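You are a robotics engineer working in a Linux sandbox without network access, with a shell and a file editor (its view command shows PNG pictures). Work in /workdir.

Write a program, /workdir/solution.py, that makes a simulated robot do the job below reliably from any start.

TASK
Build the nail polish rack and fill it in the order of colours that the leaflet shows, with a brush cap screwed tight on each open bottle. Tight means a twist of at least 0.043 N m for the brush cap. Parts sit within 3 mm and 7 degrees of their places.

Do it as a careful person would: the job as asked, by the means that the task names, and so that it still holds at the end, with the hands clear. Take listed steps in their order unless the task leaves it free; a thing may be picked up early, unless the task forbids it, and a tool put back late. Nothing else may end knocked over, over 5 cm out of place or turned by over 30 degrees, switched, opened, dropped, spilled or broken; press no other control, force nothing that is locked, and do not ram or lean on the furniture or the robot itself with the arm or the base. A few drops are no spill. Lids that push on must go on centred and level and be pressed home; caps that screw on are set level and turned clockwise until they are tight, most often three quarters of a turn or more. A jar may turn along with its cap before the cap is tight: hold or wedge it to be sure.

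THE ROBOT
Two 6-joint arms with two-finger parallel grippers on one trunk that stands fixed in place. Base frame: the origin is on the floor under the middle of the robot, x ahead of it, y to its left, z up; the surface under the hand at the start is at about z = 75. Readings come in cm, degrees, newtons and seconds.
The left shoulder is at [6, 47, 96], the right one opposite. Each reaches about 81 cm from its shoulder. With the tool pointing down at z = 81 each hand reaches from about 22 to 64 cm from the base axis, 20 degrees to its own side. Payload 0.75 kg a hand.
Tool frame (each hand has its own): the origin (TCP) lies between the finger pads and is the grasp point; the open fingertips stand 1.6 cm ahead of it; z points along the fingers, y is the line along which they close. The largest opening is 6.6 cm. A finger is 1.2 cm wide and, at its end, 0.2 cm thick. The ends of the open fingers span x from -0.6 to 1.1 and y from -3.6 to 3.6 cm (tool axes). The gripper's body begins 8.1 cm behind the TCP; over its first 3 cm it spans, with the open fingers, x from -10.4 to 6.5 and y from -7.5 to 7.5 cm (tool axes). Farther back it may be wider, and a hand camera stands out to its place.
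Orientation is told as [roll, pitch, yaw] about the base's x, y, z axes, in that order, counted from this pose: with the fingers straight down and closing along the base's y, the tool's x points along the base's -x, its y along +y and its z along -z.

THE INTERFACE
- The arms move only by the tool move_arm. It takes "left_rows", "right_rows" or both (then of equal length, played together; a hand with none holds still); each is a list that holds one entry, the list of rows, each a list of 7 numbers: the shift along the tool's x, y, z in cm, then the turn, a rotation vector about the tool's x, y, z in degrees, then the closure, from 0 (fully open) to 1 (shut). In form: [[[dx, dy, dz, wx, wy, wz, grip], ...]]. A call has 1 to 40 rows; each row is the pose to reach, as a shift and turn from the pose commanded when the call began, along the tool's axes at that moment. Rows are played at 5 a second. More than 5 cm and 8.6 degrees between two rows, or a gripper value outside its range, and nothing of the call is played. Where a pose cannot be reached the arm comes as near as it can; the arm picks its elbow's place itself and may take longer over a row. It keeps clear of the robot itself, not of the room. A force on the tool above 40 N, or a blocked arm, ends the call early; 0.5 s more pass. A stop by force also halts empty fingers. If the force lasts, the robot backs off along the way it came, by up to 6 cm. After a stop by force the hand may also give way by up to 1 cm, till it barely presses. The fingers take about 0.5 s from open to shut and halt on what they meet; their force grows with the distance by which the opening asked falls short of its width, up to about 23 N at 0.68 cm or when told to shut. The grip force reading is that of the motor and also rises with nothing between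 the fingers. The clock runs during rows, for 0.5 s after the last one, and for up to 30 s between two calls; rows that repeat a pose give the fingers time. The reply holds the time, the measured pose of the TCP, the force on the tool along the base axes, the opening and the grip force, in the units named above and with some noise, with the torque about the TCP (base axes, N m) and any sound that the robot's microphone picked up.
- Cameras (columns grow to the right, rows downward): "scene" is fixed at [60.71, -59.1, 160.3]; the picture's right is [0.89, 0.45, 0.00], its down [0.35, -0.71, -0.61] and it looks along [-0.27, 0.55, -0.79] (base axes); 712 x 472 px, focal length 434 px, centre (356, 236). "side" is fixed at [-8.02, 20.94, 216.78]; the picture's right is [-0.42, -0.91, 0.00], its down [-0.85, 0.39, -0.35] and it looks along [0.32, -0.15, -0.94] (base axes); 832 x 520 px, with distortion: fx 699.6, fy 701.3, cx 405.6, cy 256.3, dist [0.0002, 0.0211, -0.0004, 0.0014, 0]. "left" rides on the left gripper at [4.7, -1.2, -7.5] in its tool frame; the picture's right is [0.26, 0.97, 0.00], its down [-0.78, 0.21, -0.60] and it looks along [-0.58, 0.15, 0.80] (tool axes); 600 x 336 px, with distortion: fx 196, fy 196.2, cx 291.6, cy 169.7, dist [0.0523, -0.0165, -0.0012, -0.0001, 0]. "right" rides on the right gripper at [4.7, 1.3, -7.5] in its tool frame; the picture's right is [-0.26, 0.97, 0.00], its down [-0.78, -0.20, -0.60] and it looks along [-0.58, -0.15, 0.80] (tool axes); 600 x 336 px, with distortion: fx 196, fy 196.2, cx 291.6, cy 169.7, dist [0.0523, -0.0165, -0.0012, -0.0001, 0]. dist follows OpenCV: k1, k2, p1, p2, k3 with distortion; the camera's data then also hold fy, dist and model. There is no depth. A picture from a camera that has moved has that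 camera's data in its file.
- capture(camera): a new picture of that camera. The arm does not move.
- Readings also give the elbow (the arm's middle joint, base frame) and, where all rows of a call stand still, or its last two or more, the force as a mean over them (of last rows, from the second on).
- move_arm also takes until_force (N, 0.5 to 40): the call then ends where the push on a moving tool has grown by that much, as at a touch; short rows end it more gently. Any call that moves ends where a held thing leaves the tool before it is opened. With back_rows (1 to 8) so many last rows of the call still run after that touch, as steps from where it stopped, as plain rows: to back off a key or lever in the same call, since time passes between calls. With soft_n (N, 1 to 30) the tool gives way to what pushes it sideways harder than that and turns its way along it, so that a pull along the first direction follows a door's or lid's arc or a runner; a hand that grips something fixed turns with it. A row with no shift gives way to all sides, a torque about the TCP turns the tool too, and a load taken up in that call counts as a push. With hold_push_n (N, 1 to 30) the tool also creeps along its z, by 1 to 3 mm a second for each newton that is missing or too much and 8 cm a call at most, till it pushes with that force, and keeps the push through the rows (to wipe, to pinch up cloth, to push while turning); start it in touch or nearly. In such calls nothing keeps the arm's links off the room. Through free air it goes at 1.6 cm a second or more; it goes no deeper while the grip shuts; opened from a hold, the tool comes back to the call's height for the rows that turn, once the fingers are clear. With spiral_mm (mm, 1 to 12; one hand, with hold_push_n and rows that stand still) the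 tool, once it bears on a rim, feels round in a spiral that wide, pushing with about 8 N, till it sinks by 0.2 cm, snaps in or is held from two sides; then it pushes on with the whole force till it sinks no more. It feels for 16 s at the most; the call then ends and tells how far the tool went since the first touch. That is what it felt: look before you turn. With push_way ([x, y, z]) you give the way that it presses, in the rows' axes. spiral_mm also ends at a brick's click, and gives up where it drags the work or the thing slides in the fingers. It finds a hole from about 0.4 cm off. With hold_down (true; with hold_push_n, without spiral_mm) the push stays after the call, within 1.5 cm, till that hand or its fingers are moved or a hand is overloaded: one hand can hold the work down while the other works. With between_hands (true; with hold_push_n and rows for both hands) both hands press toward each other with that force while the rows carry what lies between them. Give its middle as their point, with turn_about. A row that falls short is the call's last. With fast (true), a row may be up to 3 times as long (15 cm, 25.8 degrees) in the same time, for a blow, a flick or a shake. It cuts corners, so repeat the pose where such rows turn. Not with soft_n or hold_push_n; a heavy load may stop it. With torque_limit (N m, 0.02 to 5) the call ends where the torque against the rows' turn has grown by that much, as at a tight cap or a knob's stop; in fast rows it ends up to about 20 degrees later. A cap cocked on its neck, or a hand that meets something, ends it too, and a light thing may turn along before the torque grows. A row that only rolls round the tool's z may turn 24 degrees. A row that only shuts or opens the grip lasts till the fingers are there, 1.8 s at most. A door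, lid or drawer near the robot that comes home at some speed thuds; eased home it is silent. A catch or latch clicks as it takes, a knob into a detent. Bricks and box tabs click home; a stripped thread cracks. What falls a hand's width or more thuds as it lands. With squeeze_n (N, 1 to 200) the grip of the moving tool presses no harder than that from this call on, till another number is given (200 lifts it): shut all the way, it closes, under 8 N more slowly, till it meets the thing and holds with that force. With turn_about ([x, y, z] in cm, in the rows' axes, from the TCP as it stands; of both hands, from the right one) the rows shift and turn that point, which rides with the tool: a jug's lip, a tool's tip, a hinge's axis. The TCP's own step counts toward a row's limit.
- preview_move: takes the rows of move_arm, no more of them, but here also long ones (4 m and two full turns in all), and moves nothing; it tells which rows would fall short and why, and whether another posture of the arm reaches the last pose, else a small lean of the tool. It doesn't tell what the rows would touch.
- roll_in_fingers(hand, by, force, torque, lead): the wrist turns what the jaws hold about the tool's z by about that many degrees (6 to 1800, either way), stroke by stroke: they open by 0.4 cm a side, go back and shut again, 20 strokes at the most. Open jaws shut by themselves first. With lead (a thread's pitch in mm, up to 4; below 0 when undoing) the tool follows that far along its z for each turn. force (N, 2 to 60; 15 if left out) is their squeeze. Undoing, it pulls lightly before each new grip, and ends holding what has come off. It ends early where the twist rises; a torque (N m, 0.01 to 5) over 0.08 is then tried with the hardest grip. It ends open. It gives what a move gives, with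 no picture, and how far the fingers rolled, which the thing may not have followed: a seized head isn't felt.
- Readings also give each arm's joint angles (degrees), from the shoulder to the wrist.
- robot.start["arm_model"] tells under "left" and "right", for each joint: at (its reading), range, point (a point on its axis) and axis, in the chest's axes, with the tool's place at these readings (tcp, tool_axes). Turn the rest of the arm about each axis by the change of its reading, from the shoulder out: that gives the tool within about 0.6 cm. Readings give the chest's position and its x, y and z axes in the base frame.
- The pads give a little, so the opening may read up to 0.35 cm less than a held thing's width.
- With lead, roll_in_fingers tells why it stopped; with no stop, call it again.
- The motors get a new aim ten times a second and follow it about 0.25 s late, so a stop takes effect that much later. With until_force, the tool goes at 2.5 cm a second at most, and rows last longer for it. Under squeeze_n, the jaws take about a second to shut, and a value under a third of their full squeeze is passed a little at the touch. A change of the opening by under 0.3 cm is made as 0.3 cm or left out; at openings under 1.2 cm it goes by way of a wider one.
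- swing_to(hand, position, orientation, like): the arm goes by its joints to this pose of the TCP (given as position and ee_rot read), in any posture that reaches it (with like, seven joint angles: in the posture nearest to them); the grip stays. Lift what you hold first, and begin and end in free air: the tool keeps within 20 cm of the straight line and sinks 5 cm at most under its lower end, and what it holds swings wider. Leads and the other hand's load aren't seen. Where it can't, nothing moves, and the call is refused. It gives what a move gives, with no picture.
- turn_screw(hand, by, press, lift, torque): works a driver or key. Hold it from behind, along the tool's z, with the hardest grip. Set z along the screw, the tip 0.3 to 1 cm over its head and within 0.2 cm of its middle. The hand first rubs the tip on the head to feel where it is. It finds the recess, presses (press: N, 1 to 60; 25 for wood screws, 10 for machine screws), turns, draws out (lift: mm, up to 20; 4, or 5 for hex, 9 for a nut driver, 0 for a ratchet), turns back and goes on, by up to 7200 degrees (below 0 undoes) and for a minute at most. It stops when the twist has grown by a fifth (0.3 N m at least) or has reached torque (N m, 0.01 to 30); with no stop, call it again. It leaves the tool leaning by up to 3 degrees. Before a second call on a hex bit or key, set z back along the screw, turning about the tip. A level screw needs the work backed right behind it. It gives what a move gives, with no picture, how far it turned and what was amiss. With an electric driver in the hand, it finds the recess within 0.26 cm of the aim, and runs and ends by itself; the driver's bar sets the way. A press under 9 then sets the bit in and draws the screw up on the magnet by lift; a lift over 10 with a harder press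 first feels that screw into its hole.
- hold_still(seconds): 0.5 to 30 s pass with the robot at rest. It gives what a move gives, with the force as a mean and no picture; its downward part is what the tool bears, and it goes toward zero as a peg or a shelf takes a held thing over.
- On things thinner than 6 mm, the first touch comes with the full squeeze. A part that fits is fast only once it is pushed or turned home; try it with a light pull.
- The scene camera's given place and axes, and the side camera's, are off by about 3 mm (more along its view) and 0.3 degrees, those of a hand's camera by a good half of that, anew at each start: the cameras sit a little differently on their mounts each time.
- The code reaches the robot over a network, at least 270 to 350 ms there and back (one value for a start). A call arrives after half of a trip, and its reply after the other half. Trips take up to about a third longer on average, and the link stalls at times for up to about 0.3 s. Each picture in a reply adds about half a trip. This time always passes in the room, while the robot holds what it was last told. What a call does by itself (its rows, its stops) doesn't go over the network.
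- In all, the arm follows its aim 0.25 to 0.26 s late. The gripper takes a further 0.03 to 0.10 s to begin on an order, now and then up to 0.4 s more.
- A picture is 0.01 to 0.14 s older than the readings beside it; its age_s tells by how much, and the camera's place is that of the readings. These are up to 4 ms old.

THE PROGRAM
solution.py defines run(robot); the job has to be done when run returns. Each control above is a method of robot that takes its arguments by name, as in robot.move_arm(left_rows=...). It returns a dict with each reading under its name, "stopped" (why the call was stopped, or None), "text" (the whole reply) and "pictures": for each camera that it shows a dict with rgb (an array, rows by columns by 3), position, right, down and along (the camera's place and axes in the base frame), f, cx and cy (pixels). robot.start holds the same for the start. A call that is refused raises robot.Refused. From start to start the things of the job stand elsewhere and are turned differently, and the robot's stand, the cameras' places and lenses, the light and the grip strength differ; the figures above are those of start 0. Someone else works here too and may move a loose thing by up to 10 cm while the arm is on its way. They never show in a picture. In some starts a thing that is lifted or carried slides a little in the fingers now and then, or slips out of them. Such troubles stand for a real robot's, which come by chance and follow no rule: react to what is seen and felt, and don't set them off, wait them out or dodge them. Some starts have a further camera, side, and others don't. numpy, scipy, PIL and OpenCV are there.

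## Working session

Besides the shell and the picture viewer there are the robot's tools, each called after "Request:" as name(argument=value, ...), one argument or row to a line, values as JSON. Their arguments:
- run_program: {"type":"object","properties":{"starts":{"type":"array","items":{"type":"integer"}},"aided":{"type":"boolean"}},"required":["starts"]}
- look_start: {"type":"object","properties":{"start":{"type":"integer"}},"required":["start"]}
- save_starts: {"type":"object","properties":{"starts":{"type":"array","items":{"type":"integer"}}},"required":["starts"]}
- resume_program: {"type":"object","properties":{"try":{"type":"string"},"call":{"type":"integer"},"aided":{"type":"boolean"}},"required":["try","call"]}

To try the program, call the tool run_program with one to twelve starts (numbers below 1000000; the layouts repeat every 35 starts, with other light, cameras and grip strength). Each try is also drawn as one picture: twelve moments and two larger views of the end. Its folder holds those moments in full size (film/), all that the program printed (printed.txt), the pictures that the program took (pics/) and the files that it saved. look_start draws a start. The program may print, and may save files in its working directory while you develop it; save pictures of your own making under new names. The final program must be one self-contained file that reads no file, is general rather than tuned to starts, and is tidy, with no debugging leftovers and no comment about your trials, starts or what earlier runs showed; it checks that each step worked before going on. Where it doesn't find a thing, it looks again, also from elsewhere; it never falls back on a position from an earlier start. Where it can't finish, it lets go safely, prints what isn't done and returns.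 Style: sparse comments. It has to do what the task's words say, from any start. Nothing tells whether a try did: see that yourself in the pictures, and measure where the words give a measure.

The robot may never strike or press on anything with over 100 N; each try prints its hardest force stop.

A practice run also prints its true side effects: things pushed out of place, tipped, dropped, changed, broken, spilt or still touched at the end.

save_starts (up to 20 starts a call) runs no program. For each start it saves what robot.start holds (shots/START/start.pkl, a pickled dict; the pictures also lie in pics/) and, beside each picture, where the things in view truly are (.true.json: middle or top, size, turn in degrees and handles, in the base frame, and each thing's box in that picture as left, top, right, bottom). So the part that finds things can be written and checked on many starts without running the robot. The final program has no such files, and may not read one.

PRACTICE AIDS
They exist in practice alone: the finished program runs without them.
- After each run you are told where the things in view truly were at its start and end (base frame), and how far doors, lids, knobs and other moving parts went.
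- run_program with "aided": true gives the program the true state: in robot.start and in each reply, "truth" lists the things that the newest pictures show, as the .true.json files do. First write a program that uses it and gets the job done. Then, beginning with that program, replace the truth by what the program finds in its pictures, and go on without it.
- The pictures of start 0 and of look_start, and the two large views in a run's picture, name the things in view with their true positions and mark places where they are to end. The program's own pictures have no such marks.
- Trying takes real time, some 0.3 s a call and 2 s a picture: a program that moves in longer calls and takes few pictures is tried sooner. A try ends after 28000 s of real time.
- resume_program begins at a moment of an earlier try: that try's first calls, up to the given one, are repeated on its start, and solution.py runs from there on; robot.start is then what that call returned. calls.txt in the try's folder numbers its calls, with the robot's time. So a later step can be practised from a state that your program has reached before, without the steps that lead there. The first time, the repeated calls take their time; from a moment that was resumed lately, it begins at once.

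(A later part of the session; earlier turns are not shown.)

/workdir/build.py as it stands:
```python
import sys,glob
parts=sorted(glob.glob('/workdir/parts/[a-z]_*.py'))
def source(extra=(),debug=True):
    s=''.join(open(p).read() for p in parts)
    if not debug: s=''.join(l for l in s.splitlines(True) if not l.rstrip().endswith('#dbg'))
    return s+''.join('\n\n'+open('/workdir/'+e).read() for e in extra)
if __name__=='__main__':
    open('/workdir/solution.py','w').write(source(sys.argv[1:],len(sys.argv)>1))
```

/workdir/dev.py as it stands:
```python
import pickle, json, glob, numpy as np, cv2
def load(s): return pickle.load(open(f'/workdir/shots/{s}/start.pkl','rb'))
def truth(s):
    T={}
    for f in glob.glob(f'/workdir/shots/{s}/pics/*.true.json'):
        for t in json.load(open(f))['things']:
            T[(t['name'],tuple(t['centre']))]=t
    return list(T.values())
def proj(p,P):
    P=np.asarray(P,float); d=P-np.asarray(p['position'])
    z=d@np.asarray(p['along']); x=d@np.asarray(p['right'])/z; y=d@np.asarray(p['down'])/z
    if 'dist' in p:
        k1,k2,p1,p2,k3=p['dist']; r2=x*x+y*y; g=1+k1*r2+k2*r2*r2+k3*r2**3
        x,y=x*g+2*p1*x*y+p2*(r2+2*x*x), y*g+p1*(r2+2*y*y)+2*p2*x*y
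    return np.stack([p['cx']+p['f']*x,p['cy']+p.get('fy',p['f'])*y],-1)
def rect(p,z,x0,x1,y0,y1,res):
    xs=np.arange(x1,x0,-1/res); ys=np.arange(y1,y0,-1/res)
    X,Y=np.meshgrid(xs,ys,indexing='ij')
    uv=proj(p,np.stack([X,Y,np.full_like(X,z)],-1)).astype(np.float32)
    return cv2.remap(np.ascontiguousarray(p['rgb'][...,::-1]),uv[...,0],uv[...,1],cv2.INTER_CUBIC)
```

```bash
cd /workdir; cat parts/i_plan.py; cat parts/d_filter.py
```

```text
# ---------------------------------------------------------------- choosing grasps

MOST_TILT = 62


class Grasps:
    """Ways to pinch a thing: tool poses in its frame, with widths and costs. A rough grasp does not lie flat on it."""

    def __init__(self, shape, found, rough=False):
        self.T, self.width, self.cost, self.round = (np.array([f[k] for f in found]) for k in range(4))
        self.own, self.checked, self.rough = Solids([(pose(), shape.solids)]), {}, rough

    def fits(self, k):
        if k not in self.checked:
            self.checked[k] = self.own.distance(apply(self.T[k], gripper_skin(self.width[k] + 0.7)), 0.3).min() > 0.1
        return self.checked[k]


def leaning(closing, tilt):
    """Turn of a tool that closes along a level heading and leans about it."""
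    pointing = turn(heading(closing) * tilt) @ -UP
    return frame(pointing, cross(heading(closing), pointing))


def pinches(shape, *families):
    return Grasps(shape, [(pose(leaning(closing, tilt), point) @ shift(-PAD_X, 0, depth - TIP), width, cost, len(closings) > 4)
                          for point, depth, width, closings, leans, cost in families for closing in closings for tilt in leans])


def rough_grasps(world, thing):
    """Any way to get the fingers round a thing that lies where no clean grasp is to be had."""
    T, found = resting(world, thing), []
    skin = apply(T, np.vstack([skin_of(s, 0.25) for s in thing.shape.solids]))
    middle, axis = apply(T, thing.shape.solids[0, :3]), T[:3, thing.shape.solids[0, 3:6].argmax()]
    above, length = middle[2] - skin[:, 2].min(), thing.shape.solids[0, 3:6].max()
    across = np.arctan2(axis[1], axis[0]) / RAD + 90
    alongs = (0, -0.6, 0.6) + (-1.6, -2.1) * (thing.kind == 'cap')
    for along, skew, tilt, roll in itertools.product(alongs, ALL_ROUND, tilts(60, 12), (0, -12, 12, -24, 24)):
        R, point = leaning(across + skew, tilt) @ rx(roll), middle + along * length * axis
        points = (skin - point) @ R
        sides = points[np.abs(points[:, 0]) < 0.9, 1]
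        width = np.ptp(sides)
        depth = min(0.9, (above - 0.15 - 0.5 * abs(R[2, 0]) - (width / 2 + 0.6) * abs(R[2, 1])) / max(-R[2, 2], 0.1))
        if width < OPEN - 0.7 and depth > 0.1:
            tool = pose(R, point) @ shift(-PAD_X, (sides.min() + sides.max()) / 2, depth - TIP)
            askew = abs(wrap(skew, 180))
            found.append((inv(T) @ tool, width, 2 * np.sin(2 * askew * RAD) ** 2 + askew / 90 + abs(along) + 0.9 - depth, False))
    return Grasps(thing.shape, found, rough=True)


def tilts(most, step=7.5):
    return np.arange(-most, most + (most < 180), step)


BODY_GRASPS = [((0, 0, z), 0.7, 2 * BODY_HALF, SQUARE, tilts(180), cost) for z, cost in ((2.1, 0), (2.55, 0.1), (3.0, 0.4))]
GRASPS = {
    SIDE: pinches(SIDE, *[((0, y, z), 0.9, 0.6, (0, 180), tilts(60), cost)
                          for y, z, cost in ((0.6, -1.0, 0), (2.2, -0.8, 0.2), (-1, -1.2, 0.4), (4, 0.6, 0.6))]),
    TIER: pinches(TIER, *[((x, 0, 0.3), 0.65, 4.2, (90, 270), tilts(60), 0.3 * abs(x)) for x in (0, -1.5, 1.5, -3, 3, -4.8, 4.8)]),
    BOTTLE[False]: pinches(BOTTLE[False], *BODY_GRASPS, ((0, 0, 4.4), 0.35, 2 * NECK_RADIUS, ALL_ROUND, tilts(180, 15), 2.5)),
    BOTTLE[True]: pinches(BOTTLE[True], *BODY_GRASPS, *[((0, 0, 5.3), depth, 1.7, ALL_ROUND, tilts(180, 15), cost)
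                                                        for depth, cost in ((0.8, 0.8), (0.35, 1.3))]),
    CAP: pinches(CAP, *[((0, 0, z), depth, 1.7, ALL_ROUND, tilts(180), cost) for z, depth, cost in
                        ((1.8, 0.9, 0), (1.8, 0.6, 0.15), (1.8, 0.3, 0.6), (2.8, 0.45, 1.2), (0.7, 0.45, 1.5))])}
SKIN_MARGIN = np.minimum(0.08 + 0.05 * (TIP - gripper_skin(0)[:, 2]), 0.8)


def way_out(T):
    """Upward, but between the fingers."""
    return unit(UP - T[2, 1] * T[:3, 1])


def backed(T, height):
    return shift(height * way_out(T)) @ T


def clearance(solids, T, opening):
    """The room that the hand has at T and on its way there."""
    skin = apply(T, gripper_skin(opening))
    room = (solids.distance(skin, 1.4) - SKIN_MARGIN).min()
    for height in (0.9, 2.0, 4.0):
        if room > -0.3:
            room = min(room, (solids.distance(skin + height * way_out(T), 1.4) - SKIN_MARGIN).min())
    return room


class Station:
    """A pose of a thing, with what it costs to take it there, or to let it go at a goal."""

    def __init__(self, grasps, solids, T=None, goal=None):
        T, weight = (goal.T, 1.0 if goal.mouths else 0.5) if goal else (T, 0.5)
        self.T, self.solids, self.taking, self.goal = T, solids, goal is None, goal
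        self.grasps, self.costs, self.rooms = grasps, {}, {}
        self.tools = T @ self.grasps.T
        tilt = np.arccos(np.clip(-self.tools[:, 2, 2], -1, 1)) / RAD
        self.least = np.where(tilt < MOST_TILT, weight * (tilt / 40) ** 2 + (self.tools[:, 2, 1] / 0.35) ** 2, np.inf)

    def opening(self, k):
        """The best opening for a grasp and the room that it leaves."""
        if k not in self.rooms:
            best = (-np.inf, 0)
            for extra in (1.8, 1.2, 0.8) if self.taking else (1.2, 0.7):
                opening = min(self.grasps.width[k] + extra, OPEN)
                inside = extra / 2 - (0.25 if self.taking else 0)
                if inside > best[0]:
                    best = max(best, (min(clearance(self.solids, self.tools[k], opening), inside), opening))
            self.rooms[k] = best
        return self.rooms[k]

    def cost(self, arm, k):
        if (arm, k) not in self.costs:
            self.costs[arm, k] = self.least[k] + self.strain(arm, k)
        return self.costs[arm, k]

    def strain(self, arm, k):
        q = arm.solve(self.tools[k])
        reach, bold = joint_room(q), self.grasps.rough
        if reach < -6 * (bold and self.taking) or joint_room(arm.solve(backed(self.tools[k], 5))) < -3 or not self.grasps.fits(k):
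            return np.inf
        room = self.opening(k)[0]
        if room < -0.15 - 0.15 * bold or self.solids.distance(forearm_skin(arm, q)).min() < 1.5:
            return np.inf
        return max(0, 1 - reach / 14) ** 2 * 1.5 + max(0, 1 - room / 0.4) ** 2 * 1.5


class Leg:
    """One carry: which hand takes a thing how, and where it sets it down."""

    def __init__(self, cost=np.inf, arm=None, k=None, start=None, end=None):
        self.cost = self.total = cost
        self.arm, self.k, self.start, self.end = arm, k, start, end


def best_leg(world, start, ends, bound=np.inf, shunned=()):
    least = np.array([start.least + end.least + start.grasps.cost for end in ends])
    best = Leg(bound)
    for index in np.argsort(least, None):
        e, k = divmod(int(index), least.shape[1])
        if least[e, k] >= best.cost:
            break
        for arm in world.arms.values():
            cost = start.grasps.cost[k] + start.cost(arm, k)
            cost += sum(1.5 for hand, T in shunned if hand is arm and gap(T, start.tools[k])[1] < 25)
            if cost + ends[e].least[k] < best.cost:
                cost += ends[e].cost(arm, k)
                if cost < best.cost:
                    best = Leg(cost, arm, k, start, ends[e])
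    return best


# ---------------------------------------------------------------- places

SIDE_HEIGHT, ROW_Y = BASE_TOP - SIDE_FOOT, np.mean(SLOT_Y)
CAP_REST, EXTRA_LEG = 0.68, 2.5


class Place:
    """Where a thing is to go. Its point lead meets a rim at each of the heights in mouths."""

    def __init__(self, holder, local, lead=(0, 0, 0), mouths=(), sway=0.0, twirl=0.0, slack=0.3, final=True):
        self.holder, self.local, self.lead, self.mouths = holder, local, np.array(lead, float), mouths
        self.sway, self.twirl, self.slack, self.final = sway, twirl, slack, final

    @property
    def T(self):
        return self.local if self.holder is None else self.holder.T @ self.local

    def offset(self, thing, point=None):
        point = self.lead if point is None else point
        return apply(thing.T, point) - apply(self.T, point)

    def rise(self, thing):
        """How far any part of the thing stands above where it belongs."""
        ends = thing.shape.skin * (0, 0, 1) if thing.kind == 'cap' else thing.shape.skin
        return self.offset(thing, ends)[:, 2].max()

    def holds(self, thing):
        ends = np.array([self.lead, thing.shape.solids[0, :3]]) if thing.kind == 'cap' else thing.shape.skin
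        return np.linalg.norm(self.offset(thing, ends)[:, :2], axis=1).max() < 0.9 and -1.2 < self.rise(thing) < self.slack + 0.2


def tier_pose(row):
    return shift(0, ROW_Y + row * ROW_PITCH, SIDE_HEIGHT + SIDE_STEP + row * ROW_RISE + 0.8)


def pocket_pose(row, column):
    return tier_pose(row) @ shift(column * POCKET_PITCH, 0, 0.8 - POCKET_DEPTH)


def side_place(holder, local, final=True):
    return Place(holder, local, (0, 0, -4.4), [1.0], 0.12, 3, final=final)


def side_places(base, x):
    return [side_place(base, shift(x, ROW_Y, SIDE_HEIGHT))]


def side_stands(world, side):
    """The ways in which a side can stand in a free holder of its tray, or in a free slot of the base."""
    stands = [(world.all('tray')[0], flat(x, y, 4.5, yaw)) for x, y in HOLDERS for yaw in (-90, 90)]
    stands += [(world.all('base')[0], flat(x, ROW_Y, SIDE_HEIGHT, yaw)) for x in both(SLOT_X) for yaw in (0, 180)]
    others = [t for t in world.all('side') if t is not side]
    return [(holder, local) for holder, local in stands if all(norm(t.at - apply(holder.T, local[:3, 3])) > 4 for t in others)]


def tier_places(base, row):
    return [Place(base, tier_pose(row) @ pose(rz(a)), (0, 0, -0.8), [TAB_HEIGHT], 0.15, 6) for a in (0, 180)]


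def bottle_places(tier, row, column):
    pocket = inv(tier.place.local) @ pocket_pose(row, column)
    return [Place(tier, pocket @ pose(rz(a)), mouths=[POCKET_DEPTH], twirl=20) for a in SQUARE]


def cap_places(bottle):
    mouths = np.array([NECK_TOP - BRUSH_TIP, NECK_TOP]) - CAP_SEAT - CAP_REST
    return [Place(bottle, flat(0, 0, CAP_SEAT + CAP_REST, a), (0, 0, BRUSH_TIP), list(mouths), slack=0.65) for a in ALL_ROUND]


def levelled(R):
    """The nearest orientation with one axis upright."""
    k = np.abs(R[2]).argmax()
    axis = R[:, k] * np.sign(R[2, k])
    return turn(unit(cross(axis, UP)) * angle(axis, UP)) @ R


def rest_places(world, thing, count=7, hanging=False):
    """Groups of like places at which a thing can be set down on the way, in the open;
    or at which it can be let go just as it is hanging in the fingers."""
    if thing.kind == 'side' and not hanging:
        return [[side_place(holder, local, False)] for holder, local in side_stands(world, thing)]
    middle = thing.shape.solids[0, :3]
    skin = thing.shape.skin - middle
    others = Solids([(t.T, t.shape.solids[t.kind == 'tray':]) for t in world.things if t is not thing]
                    + world.kept_free + [(pose(), ROOM[1:])])
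    spots = patch(world.middle, (-14, 12), (-42, 42), 1.0, TABLE + 1).reshape(-1, 3)
    level = np.ptp(ground(world, spots[:, None] + 2.4 * np.array([heading(a) for a in ALL_ROUND])), axis=1) == 0
    worth = others.distance(spots, np.linalg.norm(skin, axis=1).max() + 4)
    worth = np.where((worth > 2.8) & level, worth, -np.inf) - 0.04 * np.linalg.norm(spots - world.all('base')[0].at, axis=1)
    upright = [[rz(a + b) for b in SQUARE] for a in (0, 30, 60)] * (thing.kind == 'bottle')
    lying = [[rz(a) @ levelled(thing.T[:3, :3])] for a in range(0, 360, 45)]
    if thing.kind != 'tier' and abs(thing.T[2, 2]) > 0.7:
        lying = [] if upright else [[rz(a) @ ry(90) @ rz(b) for b in ALL_ROUND] for a in range(0, 360, 90)]
    if hanging:
        upright, lying = [], [[leaning(a, tilt) @ thing.local[:3, :3]] for a in range(0, 360, 45) for tilt in tilts(45, 15)]
        skin = np.vstack([skin, apply(inv(thing.local), both_fingers(FINGER_SKIN[:12], thing.holder.width + 1)) - middle])
    groups = []
    for _ in range(count):
        if worth.max() > -np.inf:
            spot = spots[worth.argmax()]
            far = np.linalg.norm(spots - spot, axis=1)
            worth -= np.where(far < 4, np.inf, np.maximum(0, 1 - far / 14) * 6)
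            for group in upright + lying:
                hull = skin @ group[0].T + spot
                lift = UP * (ground(world, hull) - hull[:, 2]).max()
                if np.ptp(ground(world, hull)) == 0 and hull[:, 0].min() > world.edge + 2 and others.distance(hull + lift).min() > 0.9:
                    groups.append([Place(None, pose(R, spot + lift) @ shift(-middle), middle, slack=0.8, final=False) for R in group])
    return groups


def resting(world, thing):
    """The pose of a thing, lifted out of the ground."""
    hull = apply(thing.T, thing.shape.skin)
    return shift(0, 0, max(0, (ground(world, hull) - hull[:, 2]).max()) * (thing.kind in ('bottle', 'cap'))) @ thing.T


def plan(world, thing, places=(), shunned=(), directly=False, ignoring=()):
    """The first leg of the cheapest way to one of the places; with no places, to a free spot."""
    solids, grasps = world.obstacles(without=[thing, *ignoring]), GRASPS[thing.shape]
    start, ends = Station(grasps, solids, resting(world, thing)), [Station(grasps, solids, goal=place) for place in places]
    best = best_leg(world, start, ends, shunned=shunned) if ends else Leg()
    if directly or best.cost < EXTRA_LEG + 1.5:
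        return best
    for group in rest_places(world, thing):
        first = best_leg(world, start, [Station(grasps, solids, goal=place) for place in group], best.total - EXTRA_LEG, shunned)
        if first.arm:
            left = best.total - EXTRA_LEG - first.cost
            second = best_leg(world, Station(grasps, solids, group[0].T), ends, min(left, 15)).cost if ends else 0
            first.total = first.cost + EXTRA_LEG + second + (abs(group[0].T[2, 2]) < 0.7) * (thing.kind == 'bottle')
            if first.total < best.total:
                best = first
    return best


def ends_for_held(world, arm, places):
    """What it costs to let go at these places, with the thing as it now lies in the fingers."""
    grasps = Grasps(arm.held.shape, [(inv(arm.held.local), arm.width + 0.1, 0, False)])
    grasps.checked[0], solids = True, world.obstacles(without=[arm.held])
    ends = [Station(grasps, solids, goal=place) for place in places]
    return [Leg(end.cost(arm, 0), arm, 0, None, end) for end in ends]


def plan_fetch(world, thing, shunned=()):
    """A leg that brings a thing into the open with a rough grasp, the same side up."""
    solids, grasps = world.obstacles(without=[thing]), rough_grasps(world, thing)
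    up = levelled(thing.T[:3, :3])[2]
    ends = [Station(grasps, solids, goal=place) for place, *_ in rest_places(world, thing) if place.T[2, :3] @ up > 0.99]
    return best_leg(world, Station(grasps, solids, resting(world, thing)), ends, shunned=shunned) if ends else Leg()


# ---------------------------------------------------------------- what is known, and how well

class Filter:
    """One Kalman filter over the errors of the arms, the cameras and the poses of all things."""

    SIZE = 260

    def __init__(self):
        self.x = np.zeros(self.SIZE)
        self.P = np.zeros((self.SIZE, self.SIZE))
        self.used = 0

    def block(self, spread):
        part = slice(self.used, self.used + len(spread))
        self.used = part.stop
        self.restart(part, np.diag(np.square(spread)))
        return part

    def restart(self, part, covariance):
        self.x[part] = self.P[part] = self.P[:, part] = 0
        self.P[part, part] = covariance

    def fade(self, part, keep, spread):
        self.x[part] *= keep
        self.P[part] *= keep
        self.P[:, part] *= keep
        self.P[part, part] += np.diag(np.square(spread)) * (1 - keep ** 2)

    def own(self, part, T):
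        """How a frame at T moves in the world with its six errors."""
        J = np.zeros((6, self.SIZE))
        J[:, part] = adjoint(T)
        return J


def spread_about(T, axes, spread):
    """Covariance of the pose T in its own frame, from spreads along and about other axes."""
    A = adjoint(pose(T[:3, :3].T @ axes))
    return A @ np.diag(np.square(spread)) @ A.T


NOWHERE, ROUGHLY = shift(0, 0, -100), (0.2, 0.2, 0.2, 7, 7, 7)


class Thing:
    """A rigid thing. It lies in the world, or rides on a holder: a hand or another thing."""

    def __init__(self, known, kind, shape, T, spread, colour=None):
        self.known, self.kind, self.shape, self.colour = known, kind, shape, colour
        self.part = known.block(np.ones(6))
        self.holder, self.anchor = None, T
        self.place, self.last_seen, self.identified, self.mirages = None, None, kind != 'bottle', []
        self.turned, self.tight = 0.0, True
        self.least_support = {'tier': 0.68, 'side': 0.4}.get(kind, 0.5)
        self.put(T, spread)

    def __str__(self):
        return f'{self.colour} {self.kind}' if self.colour else self.kind

    def likeness(self, shares, paint):
        return 0.5 + 0.5 * verdicts(self.colour)[paint[:, None], tone_cell(shares)]

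    @property
    def local(self):
        return self.anchor @ twist(self.known.x[self.part])

    @property
    def T(self):
        return self.local if self.holder is None else self.holder.T @ self.local

    @property
    def at(self):
        return self.T[:3, 3]

    @property
    def middle(self):
        return apply(self.T, self.shape.solids[0, :3])

    @property
    def missing(self):
        return self.at[2] < 0

    def vanish(self):
        if not self.missing:
            self.last_seen = self.middle
        self.put(NOWHERE, ROUGHLY)

    def jacobian(self):
        J = self.known.own(self.part, self.T)
        return J if self.holder is None else J + self.holder.jacobian()

    def put(self, T, spread, holder=None):
        """Start anew from the pose T; it and its spread are told in the holder's axes."""
        self.holder, self.anchor = holder, T
        self.known.restart(self.part, spread_about(T, np.eye(3), spread))

    def doubt(self, spread):
        self.known.P[self.part, self.part] += spread_about(self.local, np.eye(3), spread)

    def hand_over(self, holder):
        """Change the holder and keep what is known of the pose."""
        known, T = self.known, self.T
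        B = adjoint(inv(T)) @ (self.jacobian() - (0 if holder is None else holder.jacobian()))
        known.P[self.part] = B @ known.P
        known.P[:, self.part] = known.P @ B.T
        known.x[self.part] = 0
        self.holder, self.anchor = holder, T if holder is None else inv(holder.T) @ T

    def spread_from(self, other, point):
        """How unsure a point of this thing is, as seen from another frame."""
        B = adjoint(inv(self.T @ shift(point))) @ (self.jacobian() - other.jacobian())
        return np.sqrt(np.maximum(np.diag(B @ self.known.P @ B.T), 0))


class Solids:
    """Many solids in the world, to measure distances and to block rays."""

    def __init__(self, placed):
        placed = [(T, s) for T, s in placed if len(s)]
        self.R = np.concatenate([np.broadcast_to(T[:3, :3], (len(s), 3, 3)) for T, s in placed])
        self.middle = np.vstack([apply(T, s[:, :3]) for T, s in placed])
        self.half = np.vstack([s[:, 3:6] for _, s in placed])
        self.corner = np.concatenate([s[:, 6] for _, s in placed])
        extent = (np.abs(self.R) * self.half[:, None]).sum(2)
        self.low, self.high = self.middle - extent, self.middle + extent

    def near(self, low, high):
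        return np.flatnonzero(((self.low < high) & (self.high > low)).all(1))

    def distance(self, points, most=2.0):
        """Signed distance of each point from the nearest solid, counted up to most."""
        k = self.near(points.min(0) - most, points.max(0) + most)
        found = np.full(len(points), float(most))
        k_at, p_at = np.nonzero(((points > self.low[k, None] - most) & (points < self.high[k, None] + most)).all(2))
        if len(p_at):
            k = k[k_at]
            d = np.abs(np.einsum('ni,nij->nj', points[p_at] - self.middle[k], self.R[k])) - self.half[k]
            x, y = d[:, 0] + self.corner[k], d[:, 1] + self.corner[k]
            side = np.hypot(np.maximum(x, 0), np.maximum(y, 0)) + np.minimum(np.maximum(x, y), 0) - self.corner[k]
            d = np.hypot(np.maximum(side, 0), np.maximum(d[:, 2], 0)) + np.minimum(np.maximum(side, d[:, 2]), 0)
            np.minimum.at(found, p_at, d)
        return found

    def hide(self, eye, points, spare=0.15):
        """Which points cannot be seen from the eye."""
        k = self.near(np.minimum(points.min(0), eye), np.maximum(points.max(0), eye))
        half = self.half[k] - 0.05 - 0.3 * self.corner[k, None] * (1, 1, 0)
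        start = np.einsum('ki,kij->kj', eye - self.middle[k], self.R[k])
        outside = (np.abs(start) > half).any(1)
        k, half, start = k[outside], half[outside, None], start[outside, None]
        ray = points - eye
        step = 1 / (ray @ self.R[k] + 1e-9)
        a, b = (-half - start) * step, (half - start) * step
        enter, leave = np.minimum(a, b).max(2), np.maximum(a, b).min(2)
        return ((enter < leave) & (leave > 0) & (enter < 1 - spare / np.linalg.norm(ray, axis=1))).any(0)


class Scenery(Solids):
    """Solids that hide what is behind them. Against the dark ones, the outline of a dark thing is lost too."""

    def __init__(self, placed, dark):
        super().__init__(placed)
        self.dark = Solids(dark)

    def spoil(self, eye, points, dark):
        lost = self.hide(eye, points)
        if dark.any():
            ray = points[dark] - eye
            to_table = (eye[2] - TABLE) / np.maximum(-ray[:, 2:], 1e-3)
            lost[dark] |= self.dark.hide(eye, eye + ray * np.minimum(to_table, 6))
        return lost
```

```bash
cd /workdir; cat lib.py; cat src/harness.py | head -150; cat src/dev.py; cat lg lc py; ls runs | tail -20; ls v
```

```text
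import build,pickle,sys,glob,json,os,time
exec(compile(build.source(),'/workdir/v/lib_src.py','exec')); open('/workdir/v/lib_src.py','w').write(build.source())
from mont import mont
from dev import load,truth
np.set_printoptions(precision=2,suppress=True,linewidth=190)
def log(*a): pass
def snap(*a): pass
class Stub:
    def __init__(s,start): s.start=start
def dot(im,uv,col,k=1,r=.6):
    for u in uv:
        if np.abs(u).max()<3000: cv2.circle(im,(int(((u[0]+.5)*k-.5)*16),int(((u[1]+.5)*k-.5)*16)),int(r*16),col,-1,cv2.LINE_AA,4)
def big(v,k=1,g=.75):
    im=np.clip(255*(v.rgb[...,::-1]/255.)**g,0,255).astype(np.uint8)
    return cv2.resize(im,None,fx=k,fy=k,interpolation=cv2.INTER_CUBIC) if k!=1 else im
def views(path):
    x,P,st,L=pickle.load(open(path,'rb')); out=[]
    for tag,h,p,T,j in L:
        v=View(p); v.given=T; v.tag=tag; v.h=h; out.append(v)
    return st,out
def ortho(v,T,xr,yr,res,g=.7):
    """picture of the plane z=0 of frame T; x right, y up"""
    X,Y=np.meshgrid(np.arange(xr[0],xr[1],1/res),np.arange(yr[1],yr[0],-1/res)); uv=v.project(apply(T,np.dstack([X,Y,0*X]))).astype(np.float32)
    return cv2.remap(big(v,1,g),uv,None,cv2.INTER_CUBIC)
def grid(im,xr,yr,res,step=1):
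    for x in np.arange(np.ceil(xr[0]),xr[1],step):
        cv2.putText(im,'%d'%x,(int((x-xr[0])*res)-4,im.shape[0]-3),0,.35,(0,255,255),1)
        for y in np.arange(np.ceil(yr[0]),yr[1],step): cv2.circle(im,(int(round((x-xr[0])*res)),int(round((yr[1]-y)*res))),1,(0,0,255),-1)
    for y in np.arange(np.ceil(yr[0]),yr[1],step): cv2.putText(im,'%d'%y,(1,int((yr[1]-y)*res)+4),0,.35,(0,255,255),1)
    return im
import io,traceback
_log=log
exec(open('/workdir/src/harness.py').read()); log=_log
def rundir(r): return sorted(glob.glob('/workdir/runs/%s*'%r))[0]
def ck(r,n):
    return undump('%s/ck_%04d.pkl'%(rundir(r),n),None)
def picture(r,name):
    f='%s/pics/%s'%(rundir(r),name); p=json.load(open(f+'.json')); p=p.get('camera',p) if isinstance(p.get('camera'),dict) else p
    p['rgb']=cv2.imread(f+'.png')[...,::-1]; return p
def pic(W,r,name,width=None):
    p=picture(r,name); h=name.split('_')[1]
    if h not in W.arms: return View(p)
    a=W.arms[h]; a.joints=inverse(shift(-SHOULDER[h])@View(p).given@inv(a.eye))
    if width is not None: a.width=width
    return View(p,a)
def crop(v,at,half,k,marks=(),g=.6):
    uv=v.project(np.array([at]))[0]; im=big(v,k,g)
    for pts,col in marks: dot(im,pts,col,k,1)
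    x,y=(np.clip(uv,0,(v.width,v.height))*k).astype(int); h=half; im=cv2.copyMakeBorder(im,h,h,h,h,0)
    return im[y:y+2*h,x:x+2*h]
def outline(v,shape,T,blockers=None):
    s=Sight(v,shape.edges,inv(v.T)@T,blockers or Scenery([(T,shape.solids)],[(NOWHERE,shape.solids)]))
    return s.lay(np.zeros(6))[0] if s.count else np.zeros((0,2))
def sheet(ims,cols,path='/workdir/v/a.png'):
    h=max(i.shape[0] for i in ims); w=max(i.shape[1] for i in ims)
    ims=[cv2.copyMakeBorder(i,0,h-i.shape[0],0,w-i.shape[1],0) for i in ims]; ims+=[0*ims[0]]*(-len(ims)%cols)
    cv2.imwrite(path,np.vstack([np.hstack(ims[k:k+cols]) for k in range(0,len(ims),cols)]))
def world(r):
    f=sorted(glob.glob(rundir(r)+'/ck_*'))[-1]; W=undump(f,None); return W
def surveyed(run='038'):
    for d in sorted(glob.glob('/workdir/runs/%s_*'%run),key=lambda d:int(d.split('start')[1])):
        W=undump(sorted(glob.glob(d+'/ck_*'))[-1],None); W.number=int(d.split('start')[1]); yield W
def shots_of(r):
    """call number -> picture path"""
    d=rundir(r); caps=[int(l.split()[0]) for l in open(d+'/calls.txt') if 'capture' in l]
    pics=sorted((int(os.path.basename(f).split('_')[0]),f) for f in glob.glob(d+'/pics/*.png')); pics=[f for k,f in pics if k>0]
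    return dict(zip(caps[::-1],pics[::-1]))
import pickle, os, io, time, traceback
np.set_printoptions(precision=2, suppress=True, linewidth=200)
LOGF = None
def log(*a):
    global LOGF
    if LOGF is None: LOGF = open('log.txt', 'w')
    print(*[('%.2f' % x if isinstance(x, float) else x) for x in a], file=LOGF, flush=True)
def registry():
    r = {k: v for k, v in globals().items() if isinstance(v, (type, Shape)) and getattr(v, '__module__', __name__) == Shape.__module__}
    for k, d in globals().items():
        if isinstance(d, dict) and not k.startswith('_'):
            r.update({f'{k}[{j}]': v for j, v in d.items() if isinstance(v, Shape)})
    return r
class Counted:
    def __init__(s, robot, n=0): s.r = robot; s.n = n; s.start = robot.start; s.Refused = robot.Refused; s.truth = robot.start.get('truth'); s.time = 0; s.last = None
    def __getattr__(s, k):
        f = getattr(s.r, k)
        def call(**a):
            s.n += 1; r = f(**a); s.last = r if 'left_ft_force' in r else s.last; s.time = r.get('time', s.time)
            if r.get('truth'): s.truth = r['truth']
            if r.get('stopped'): log('   #%d stopped:' % s.n, r['stopped'])
            for l in r['text'].split('\n'):
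                if l and not l.startswith(('time','left_','right_','left joints','right joints','chest','truth','stops so','stopped')) and k!='capture': log('   #%d' % s.n, l[:400])
            return r
        return call
def dump(obj, path):
    reg = {id(v): k for k, v in registry().items()}
    class P(pickle.Pickler):
        def persistent_id(s, o):
            if isinstance(o, (Counted,)): return 'robot'
            return reg.get(id(o))
    with open(path, 'wb') as f: P(f).dump(obj)
def undump(path, robot):
    reg = dict(registry(), robot=robot)
    class U(pickle.Unpickler):
        def persistent_load(s, k): return reg[k]
    return U(open(path, 'rb')).load()
JOB = None
def checkpoint(name):
    R = JOB.world.robot
    for a in JOB.world.arms.values():
        if a.view: a.view.cache = {}
    for v in sum(getattr(JOB.world, 'views', None) or [], []): v.cache = {}
    dump(JOB, 'ck_%04d.pkl' % R.n); log('== ck', R.n, name, 't=%.0f' % R.time, 'cpu=%.0f' % time.process_time()); JOB.world.views = None
def resumed(robot):
    if robot.start.get('time', 1) == 0: return None
    d, n = open('/workdir/resume.txt').read().split()
    return undump('/workdir/runs/%s/ck_%04d.pkl' % (d, int(n)), Counted(robot, int(n)))
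def state(a):
    r = a.robot.last; h = a.name
    return 'F %s w %.2f' % (np.round(r.get(h + '_mean force', r[h + '_ft_force']), 0), a.width)
NAMES = {'tier': 'pocket tier', 'side': 'stepped side', 'base': 'polish rack base', 'bottle': 'polish bottle', 'cap': 'brush cap'}
def true_of(W, t):
    T = W.robot.truth
    if not T: return ''
    B = [x for x in T if x['name'] == NAMES['base']]; L = [x for x in T if x['name'] == NAMES[t.kind]]
    if not B or not L: return 'unseen'
    fix = flat(*B[0]['centre'], B[0]['yaw']) @ inv(W.all('base')[0].T)
    c = (0, 0, {'bottle': 3.55 if t.shape is BOTTLE[True] else 2.4, 'cap': .5}.get(t.kind, 0))
    goal = t.T if t.place is None else t.place.T if t.kind != 'bottle' else W.all('base')[0].T @ t.holder.place.local @ t.place.local
    c = apply(fix @ goal, c); u = min(L, key=lambda x: norm(x['centre'] - c))
    return 'TRUE %s tilt %.1f' % (u['centre'] - c, u['tilt']) if norm(u['centre'] - c) < 3 else 'unseen'
def snap(W, t, match, found):
    if found and (match.support > t.least_support + 0.12 or t.kind in ('tray', 'base')): return
    if not found and t.kind in ('tray', 'base', 'side', 'tier') and match.total < 60 and not isinstance(t.holder, Arm): return
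    os.makedirs('snap', exist_ok=True); ims = []
    for s, e in zip(match.sights, match.error.reshape(-1, 6)):
        a, b = s.lay(np.zeros(6))[0], s.lay(e)[0]; lo, hi = b.min(0) - 25, b.max(0) + 25; c = (lo + hi) / 2; k = 320 / max(hi - lo)
        M = np.array([[k, 0, 160 - k * c[0]], [0, k, 160 - k * c[1]]])
        im = cv2.warpAffine(np.uint8(255 * (s.view.rgb[..., ::-1] / 255.) ** .7), M, (320, 320), flags=cv2.INTER_CUBIC)
        for P, col in ((a, (255, 80, 0)), (b, (0, 255, 0) if found else (0, 0, 255))):
            for u in P @ M[:, :2].T + M[:, 2]: cv2.circle(im, (int(u[0] * 16), int(u[1] * 16)), 12, col, -1, cv2.LINE_AA, 4)
        cv2.putText(im, '%d %s n%d s%.2f x%.0f' % (W.robot.n, t, match.total, match.support, match.surprise), (3, 14), 0, .45, (0, 255, 255), 1); ims.append(im)
    cv2.imwrite('snap/%04d_%s_%d_%d.jpg' % (W.robot.n, t.kind, found, match.support * 100), np.hstack(ims[:3]))
def run(robot):
    global JOB, survey
    JOB = job = resumed(robot) or Job(Counted(robot))
    if job.order: survey = lambda w: job.order
    job.__dict__.setdefault('trouble', '')
    for t in job.world.things:
        for k, v in (('mirages', []), ('turned', 0.0), ('tight', True)): t.__dict__.setdefault(k, v)
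    try:
        job.do(); job.lay_down(); print('DONE', job.undone()); log('DONE', job.undone(), job.world.robot.time)
    except Exception as e:
        log(traceback.format_exc()); print('FAIL', e); checkpoint('failed')
#!/bin/bash
# lg RUN [grep pattern]
f=$(ls -d /workdir/runs/$1*| head -1)/log.txt
grep -E "${2:-.}" $f | sed -E 's/miss None //; s/ e \[[^]]*\]//; s/np.float64\(([-0-9.]{1,5})[0-9]*\)/\1/g; s/  */ /g; s/\[ /[/g; s/([ [-])0\./\1./g' | cut -c1-${3:-150}
#!/bin/bash
# lc RUN fromline-regex [n] : compact log
L=$(ls -d /workdir/runs/$1*| head -1)/log.txt
n=$(grep -nE "$2" $L | head -1 | cut -d: -f1)
tail -n +$n $L | grep -vE "^ +(base|tray|tier|side) |${4:-^press|^near|^at grasp|torque grew}" | sed -E 's/np.float64\(([-0-9.]{1,5})[0-9]*\)/\1/g; s/  */ /g; s/\[ /[/g; s/([ [-])0\./\1./g; s/ cpu=[0-9]*//; s/ bottle//' | cut -c1-130 | head -${3:-100} | awk '/^ /{printf "|%s",$0; next}{printf "\n%s",$0}'; echo
#!/bin/bash
cd /workdir; PYTHONPATH=/workdir:$PYTHONPATH python3 "$@"
041_start33
041_start34
042_start23
043_start23
044_start23
045_start23
046_start23
047_start23
048_start35
048_start36
048_start37
048_start38
048_start39
048_start40
048_start41
048_start42
048_start43
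048_start44
048_start45
048_start46
a.png
b.png
b1.py
b2.py
b3.py
c.png
c1.py
c2.py
c3.py
c4.py
col.pkl
d1.py
d2.py
dry.npy
e1.py
e2.py
ends.py
l.txt
lib_src.py
o1.txt
o2.txt
p1.py
p2.py
p3.py
p4.py
p5.py
q1.py
q2.py
q3.py
q4.py
q5.py
q6.py
q7.py
s1.py
s2.py
s3.py
s4.py
s5.py
s6.py
s7.py
s8.py
sh.py
sm.py
st.py
t1.py
t2.py
t3.py
t3b.py
t4.py
tw.py
tw2.py
u1.py
u2.py
u3.py
u4.py
u5.py
u6.py
u7.py
w0.pkl
w10.pkl
w11.pkl
w13.pkl
w15.pkl
w16.pkl
w2.pkl
w22.pkl
w26.pkl
w4.pkl
w6.pkl
w7.pkl
```

```bash
cd /workdir; ./lg 048_start46 "find cap|pinned cap|TROUBLE|LEG cap|END cap|settle cap|== ck.*(cap|screw|surv)|in hand|hover|brush|sunk" | tail -90
```

```text
hover [-.01 -.07 1.19] [.03 .03 .06 .41 .41 .74]
sunk [.03 -.07 -.02] .41 -.00
in hand [-.01 -.03 .12 -.65 .38 .96] [.04 .03 .07 .41 .52 1.01] 1.65
hover [-.02 -.1 1.73] [.03 .04 .05 .35 .27 .65]
sunk [.11 -.07 -.2 ] .17 -.19
in hand [. .01 -.13 .68 -.62 .08] [.02 .03 .06 .72 .22 .79] 2.59
hover [.03 -.03 2.24] [.02 .03 .05 .52 .22 .52]
sunk [-.03 .16 .05] 1.04 .08
in hand [.12 -. -.1 -.03 .2 . ] [.03 .03 .06 .36 .29 .97] 1.65
hover [.12 -.06 1.7 ] [.03 .04 .05 .35 .26 .68]
sunk [.03 -.1 .03] .73 .03
in hand [-.05 .05 .13 .6 .32 .14] [.03 .02 .09 .32 .31 1.11] 1.65
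hover [-.01 -.2 2.05] [.02 .02 .08 .24 .3 .76]
sunk [.01 -.06 .54] .27 .55
hover [.05 .1 2.28] [.02 .02 .03 .24 .2 .66]
sunk [-.16 -.21 .17] 1.48 .21
in hand [. . -.06 .02 .03 -.14] [.03 .03 .08 .32 .33 .96] 1.65
hover [-.03 .04 2.28] [.02 .03 .08 .27 .31 .65]
sunk [-.27 -.04 .16] .17 .17
LEG cap right 3.49 3.49 True w 1.70 tilts 31.34 59.49 [.27 3.5 .25 2.4 ] [32.36 -31.82 75.85] 91.34
in hand [-.03 . .11 -. -.03 -. ] [.12 .03 .12 3.52 2.57 2.25] 1.57
hover [-.07 -.22 3.95] [.03 .03 .04 .46 .51 1.54]
brush [-.18 -.05 .63] [-.18 -.08 .63]
sunk [-. .04 -.13] .58 -.13
END cap [-.09 .03 -.24] 2.75 
== ck 639 carried cap t=1291 cpu=52
== ck 699 screwed t=1430 cpu=52
LEG cap right 5.75 5.75 True w 1.70 tilts 34.44 59.54 [-.06 2.5 .6 2.9 ] [47.6 -36.64 75.83] 91.33
in hand [-.2 -.07 .11 -.08 -.17 1.6 ] [.05 .02 .03 .68 1.63 1.39] 1.65
hover [-.1 -.18 3.43] [.04 .03 .03 .42 .47 1.53]
brush [-.01 .01 .51] [-.03 . .51]
sunk [.02 -.01 .05] .81 .05
END cap [-.06 -.05 -.06] .84 
== ck 738 carried cap t=1498 cpu=58
== ck 795 screwed t=1635 cpu=58
LEG cap left 7.07 7.07 ROUGH False w 2.74 tilts 37.69 35.96 [.02 3.54 -.03 3.44] [61.64 3.15 75.79] 92.13
TROUBLE the cap is not where it was 798
 settle cap [.02 .02]
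 pinned cap .43 .36 .93
 pinned cap .43 .37 .92
 pinned cap .43 .12 .59
find cap True [60.84 12.56 75.88] 89.65
LEG cap left 6.00 11.36 False w 1.70 tilts 21.34 21.09 [.03 2.5 .02 2.4 ] [60.28 10.96 75.89] 89.65
TROUBLE the cap is not between the fingers 832
 settle cap [.52 .53]
LEG cap left 8.29 8.29 True w 1.70 tilts 36.27 60.01 [-.15 2.5 .47 2.9 ] [60.96 10.84 75.88] 82.87
in hand [.19 -.04 .16 -.03 -2.08 -.55] [.04 .03 .1 1.06 1.08 1.4 ] 1.65
hover [-.17 .01 3.52] [.04 .04 .03 .59 .64 1.46]
brush [.03 .03 .67] [.02 .03 .67]
sunk [-.05 -.28 .46] .68 .46
END cap [-.05 -.28 .46] .67 
== ck 891 carried cap t=1835 cpu=82
TROUBLE the cap on the pink bottle does not tighten 1048
in hand [-.14 .01 .18 .59 3.82 -.08] [.02 .03 .06 .89 .37 .87] 2.62
hover [.08 -.01 2.12] [.02 .03 .04 .42 .2 .67]
sunk [.1 -.28 .71] .60 .73
hover [-.03 .14 2.19] [.02 .03 .03 .44 .2 .6 ]
sunk [.12 -.53 .7 ] 1.23 .73
hover [-.16 .2 2.04] [.02 .03 .04 .45 .21 .58]
sunk [.02 -.39 .69] .48 .69
hover [-.12 -.07 2. ] [.02 .03 .04 .46 .19 .6 ]
sunk [-.01 .2 1.12] .40 1.13
TROUBLE the tier does not take the pink bottle 1122
hover [.22 .12 1.09] [.02 .03 .05 .91 .3 .51]
sunk [.42 .08 .71] .71 .73
in hand [. -.1 .2 -1.79 .95 .26] [.02 .03 .08 .97 .81 .84] 2.62
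hover [. .16 2.05] [.02 .03 .03 .71 .42 .64]
sunk [.18 -.47 .2 ] .94 .23
TROUBLE the pink bottle has no cap where the fingers feel for it 1197
TROUBLE the pink bottle has no cap where the fingers feel for it 1215
LEG cap right 6.52 6.52 ROUGH False w 5.88 tilts 36.00 36.65 [.02 6.6 -. 6.58] [67.85 -14.99 75.68] 92.28
 pinned cap .38 .22 .99
 pinned cap .38 .20 .99
find cap True [36.35 -24.29 76.57] 91.87
END cap [.05 .17 .06] 1.92 
== ck 1246 carried cap t=2572 cpu=99
LEG cap right 2.76 2.76 True w 1.70 tilts 46.87 44.42 [.24 2.9 .6 2.9 ] [37.32 -25.68 76.51] 91.87
in hand [.05 . -.04 . .01 . ] [.12 .03 .12 2.95 2.57 2.96] 1.61
hover [-.11 .17 3.72] [.04 .04 .05 .62 .61 1.79]
brush [-.05 -.03 .79] [-.04 -.04 .79]
sunk [.16 -.01 .11] 1.22 .11
END cap [.05 .09 .09] 1.72 
== ck 1289 carried cap t=2644 cpu=101
== ck 1343 screwed t=2778 cpu=102
TROUBLE the pink bottle has no cap where the fingers feel for it 1368
TROUBLE the pink bottle has no cap where the fingers feel for it 1386
TROUBLE the pink bottle has no cap where the fingers feel for it 1406
TROUBLE the pink bottle has no cap where the fingers feel for it 1430
TROUBLE the pink bottle has no cap where the fingers feel for it 1448
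TROUBLE the pink bottle has no cap where the fingers feel for it 1467
```

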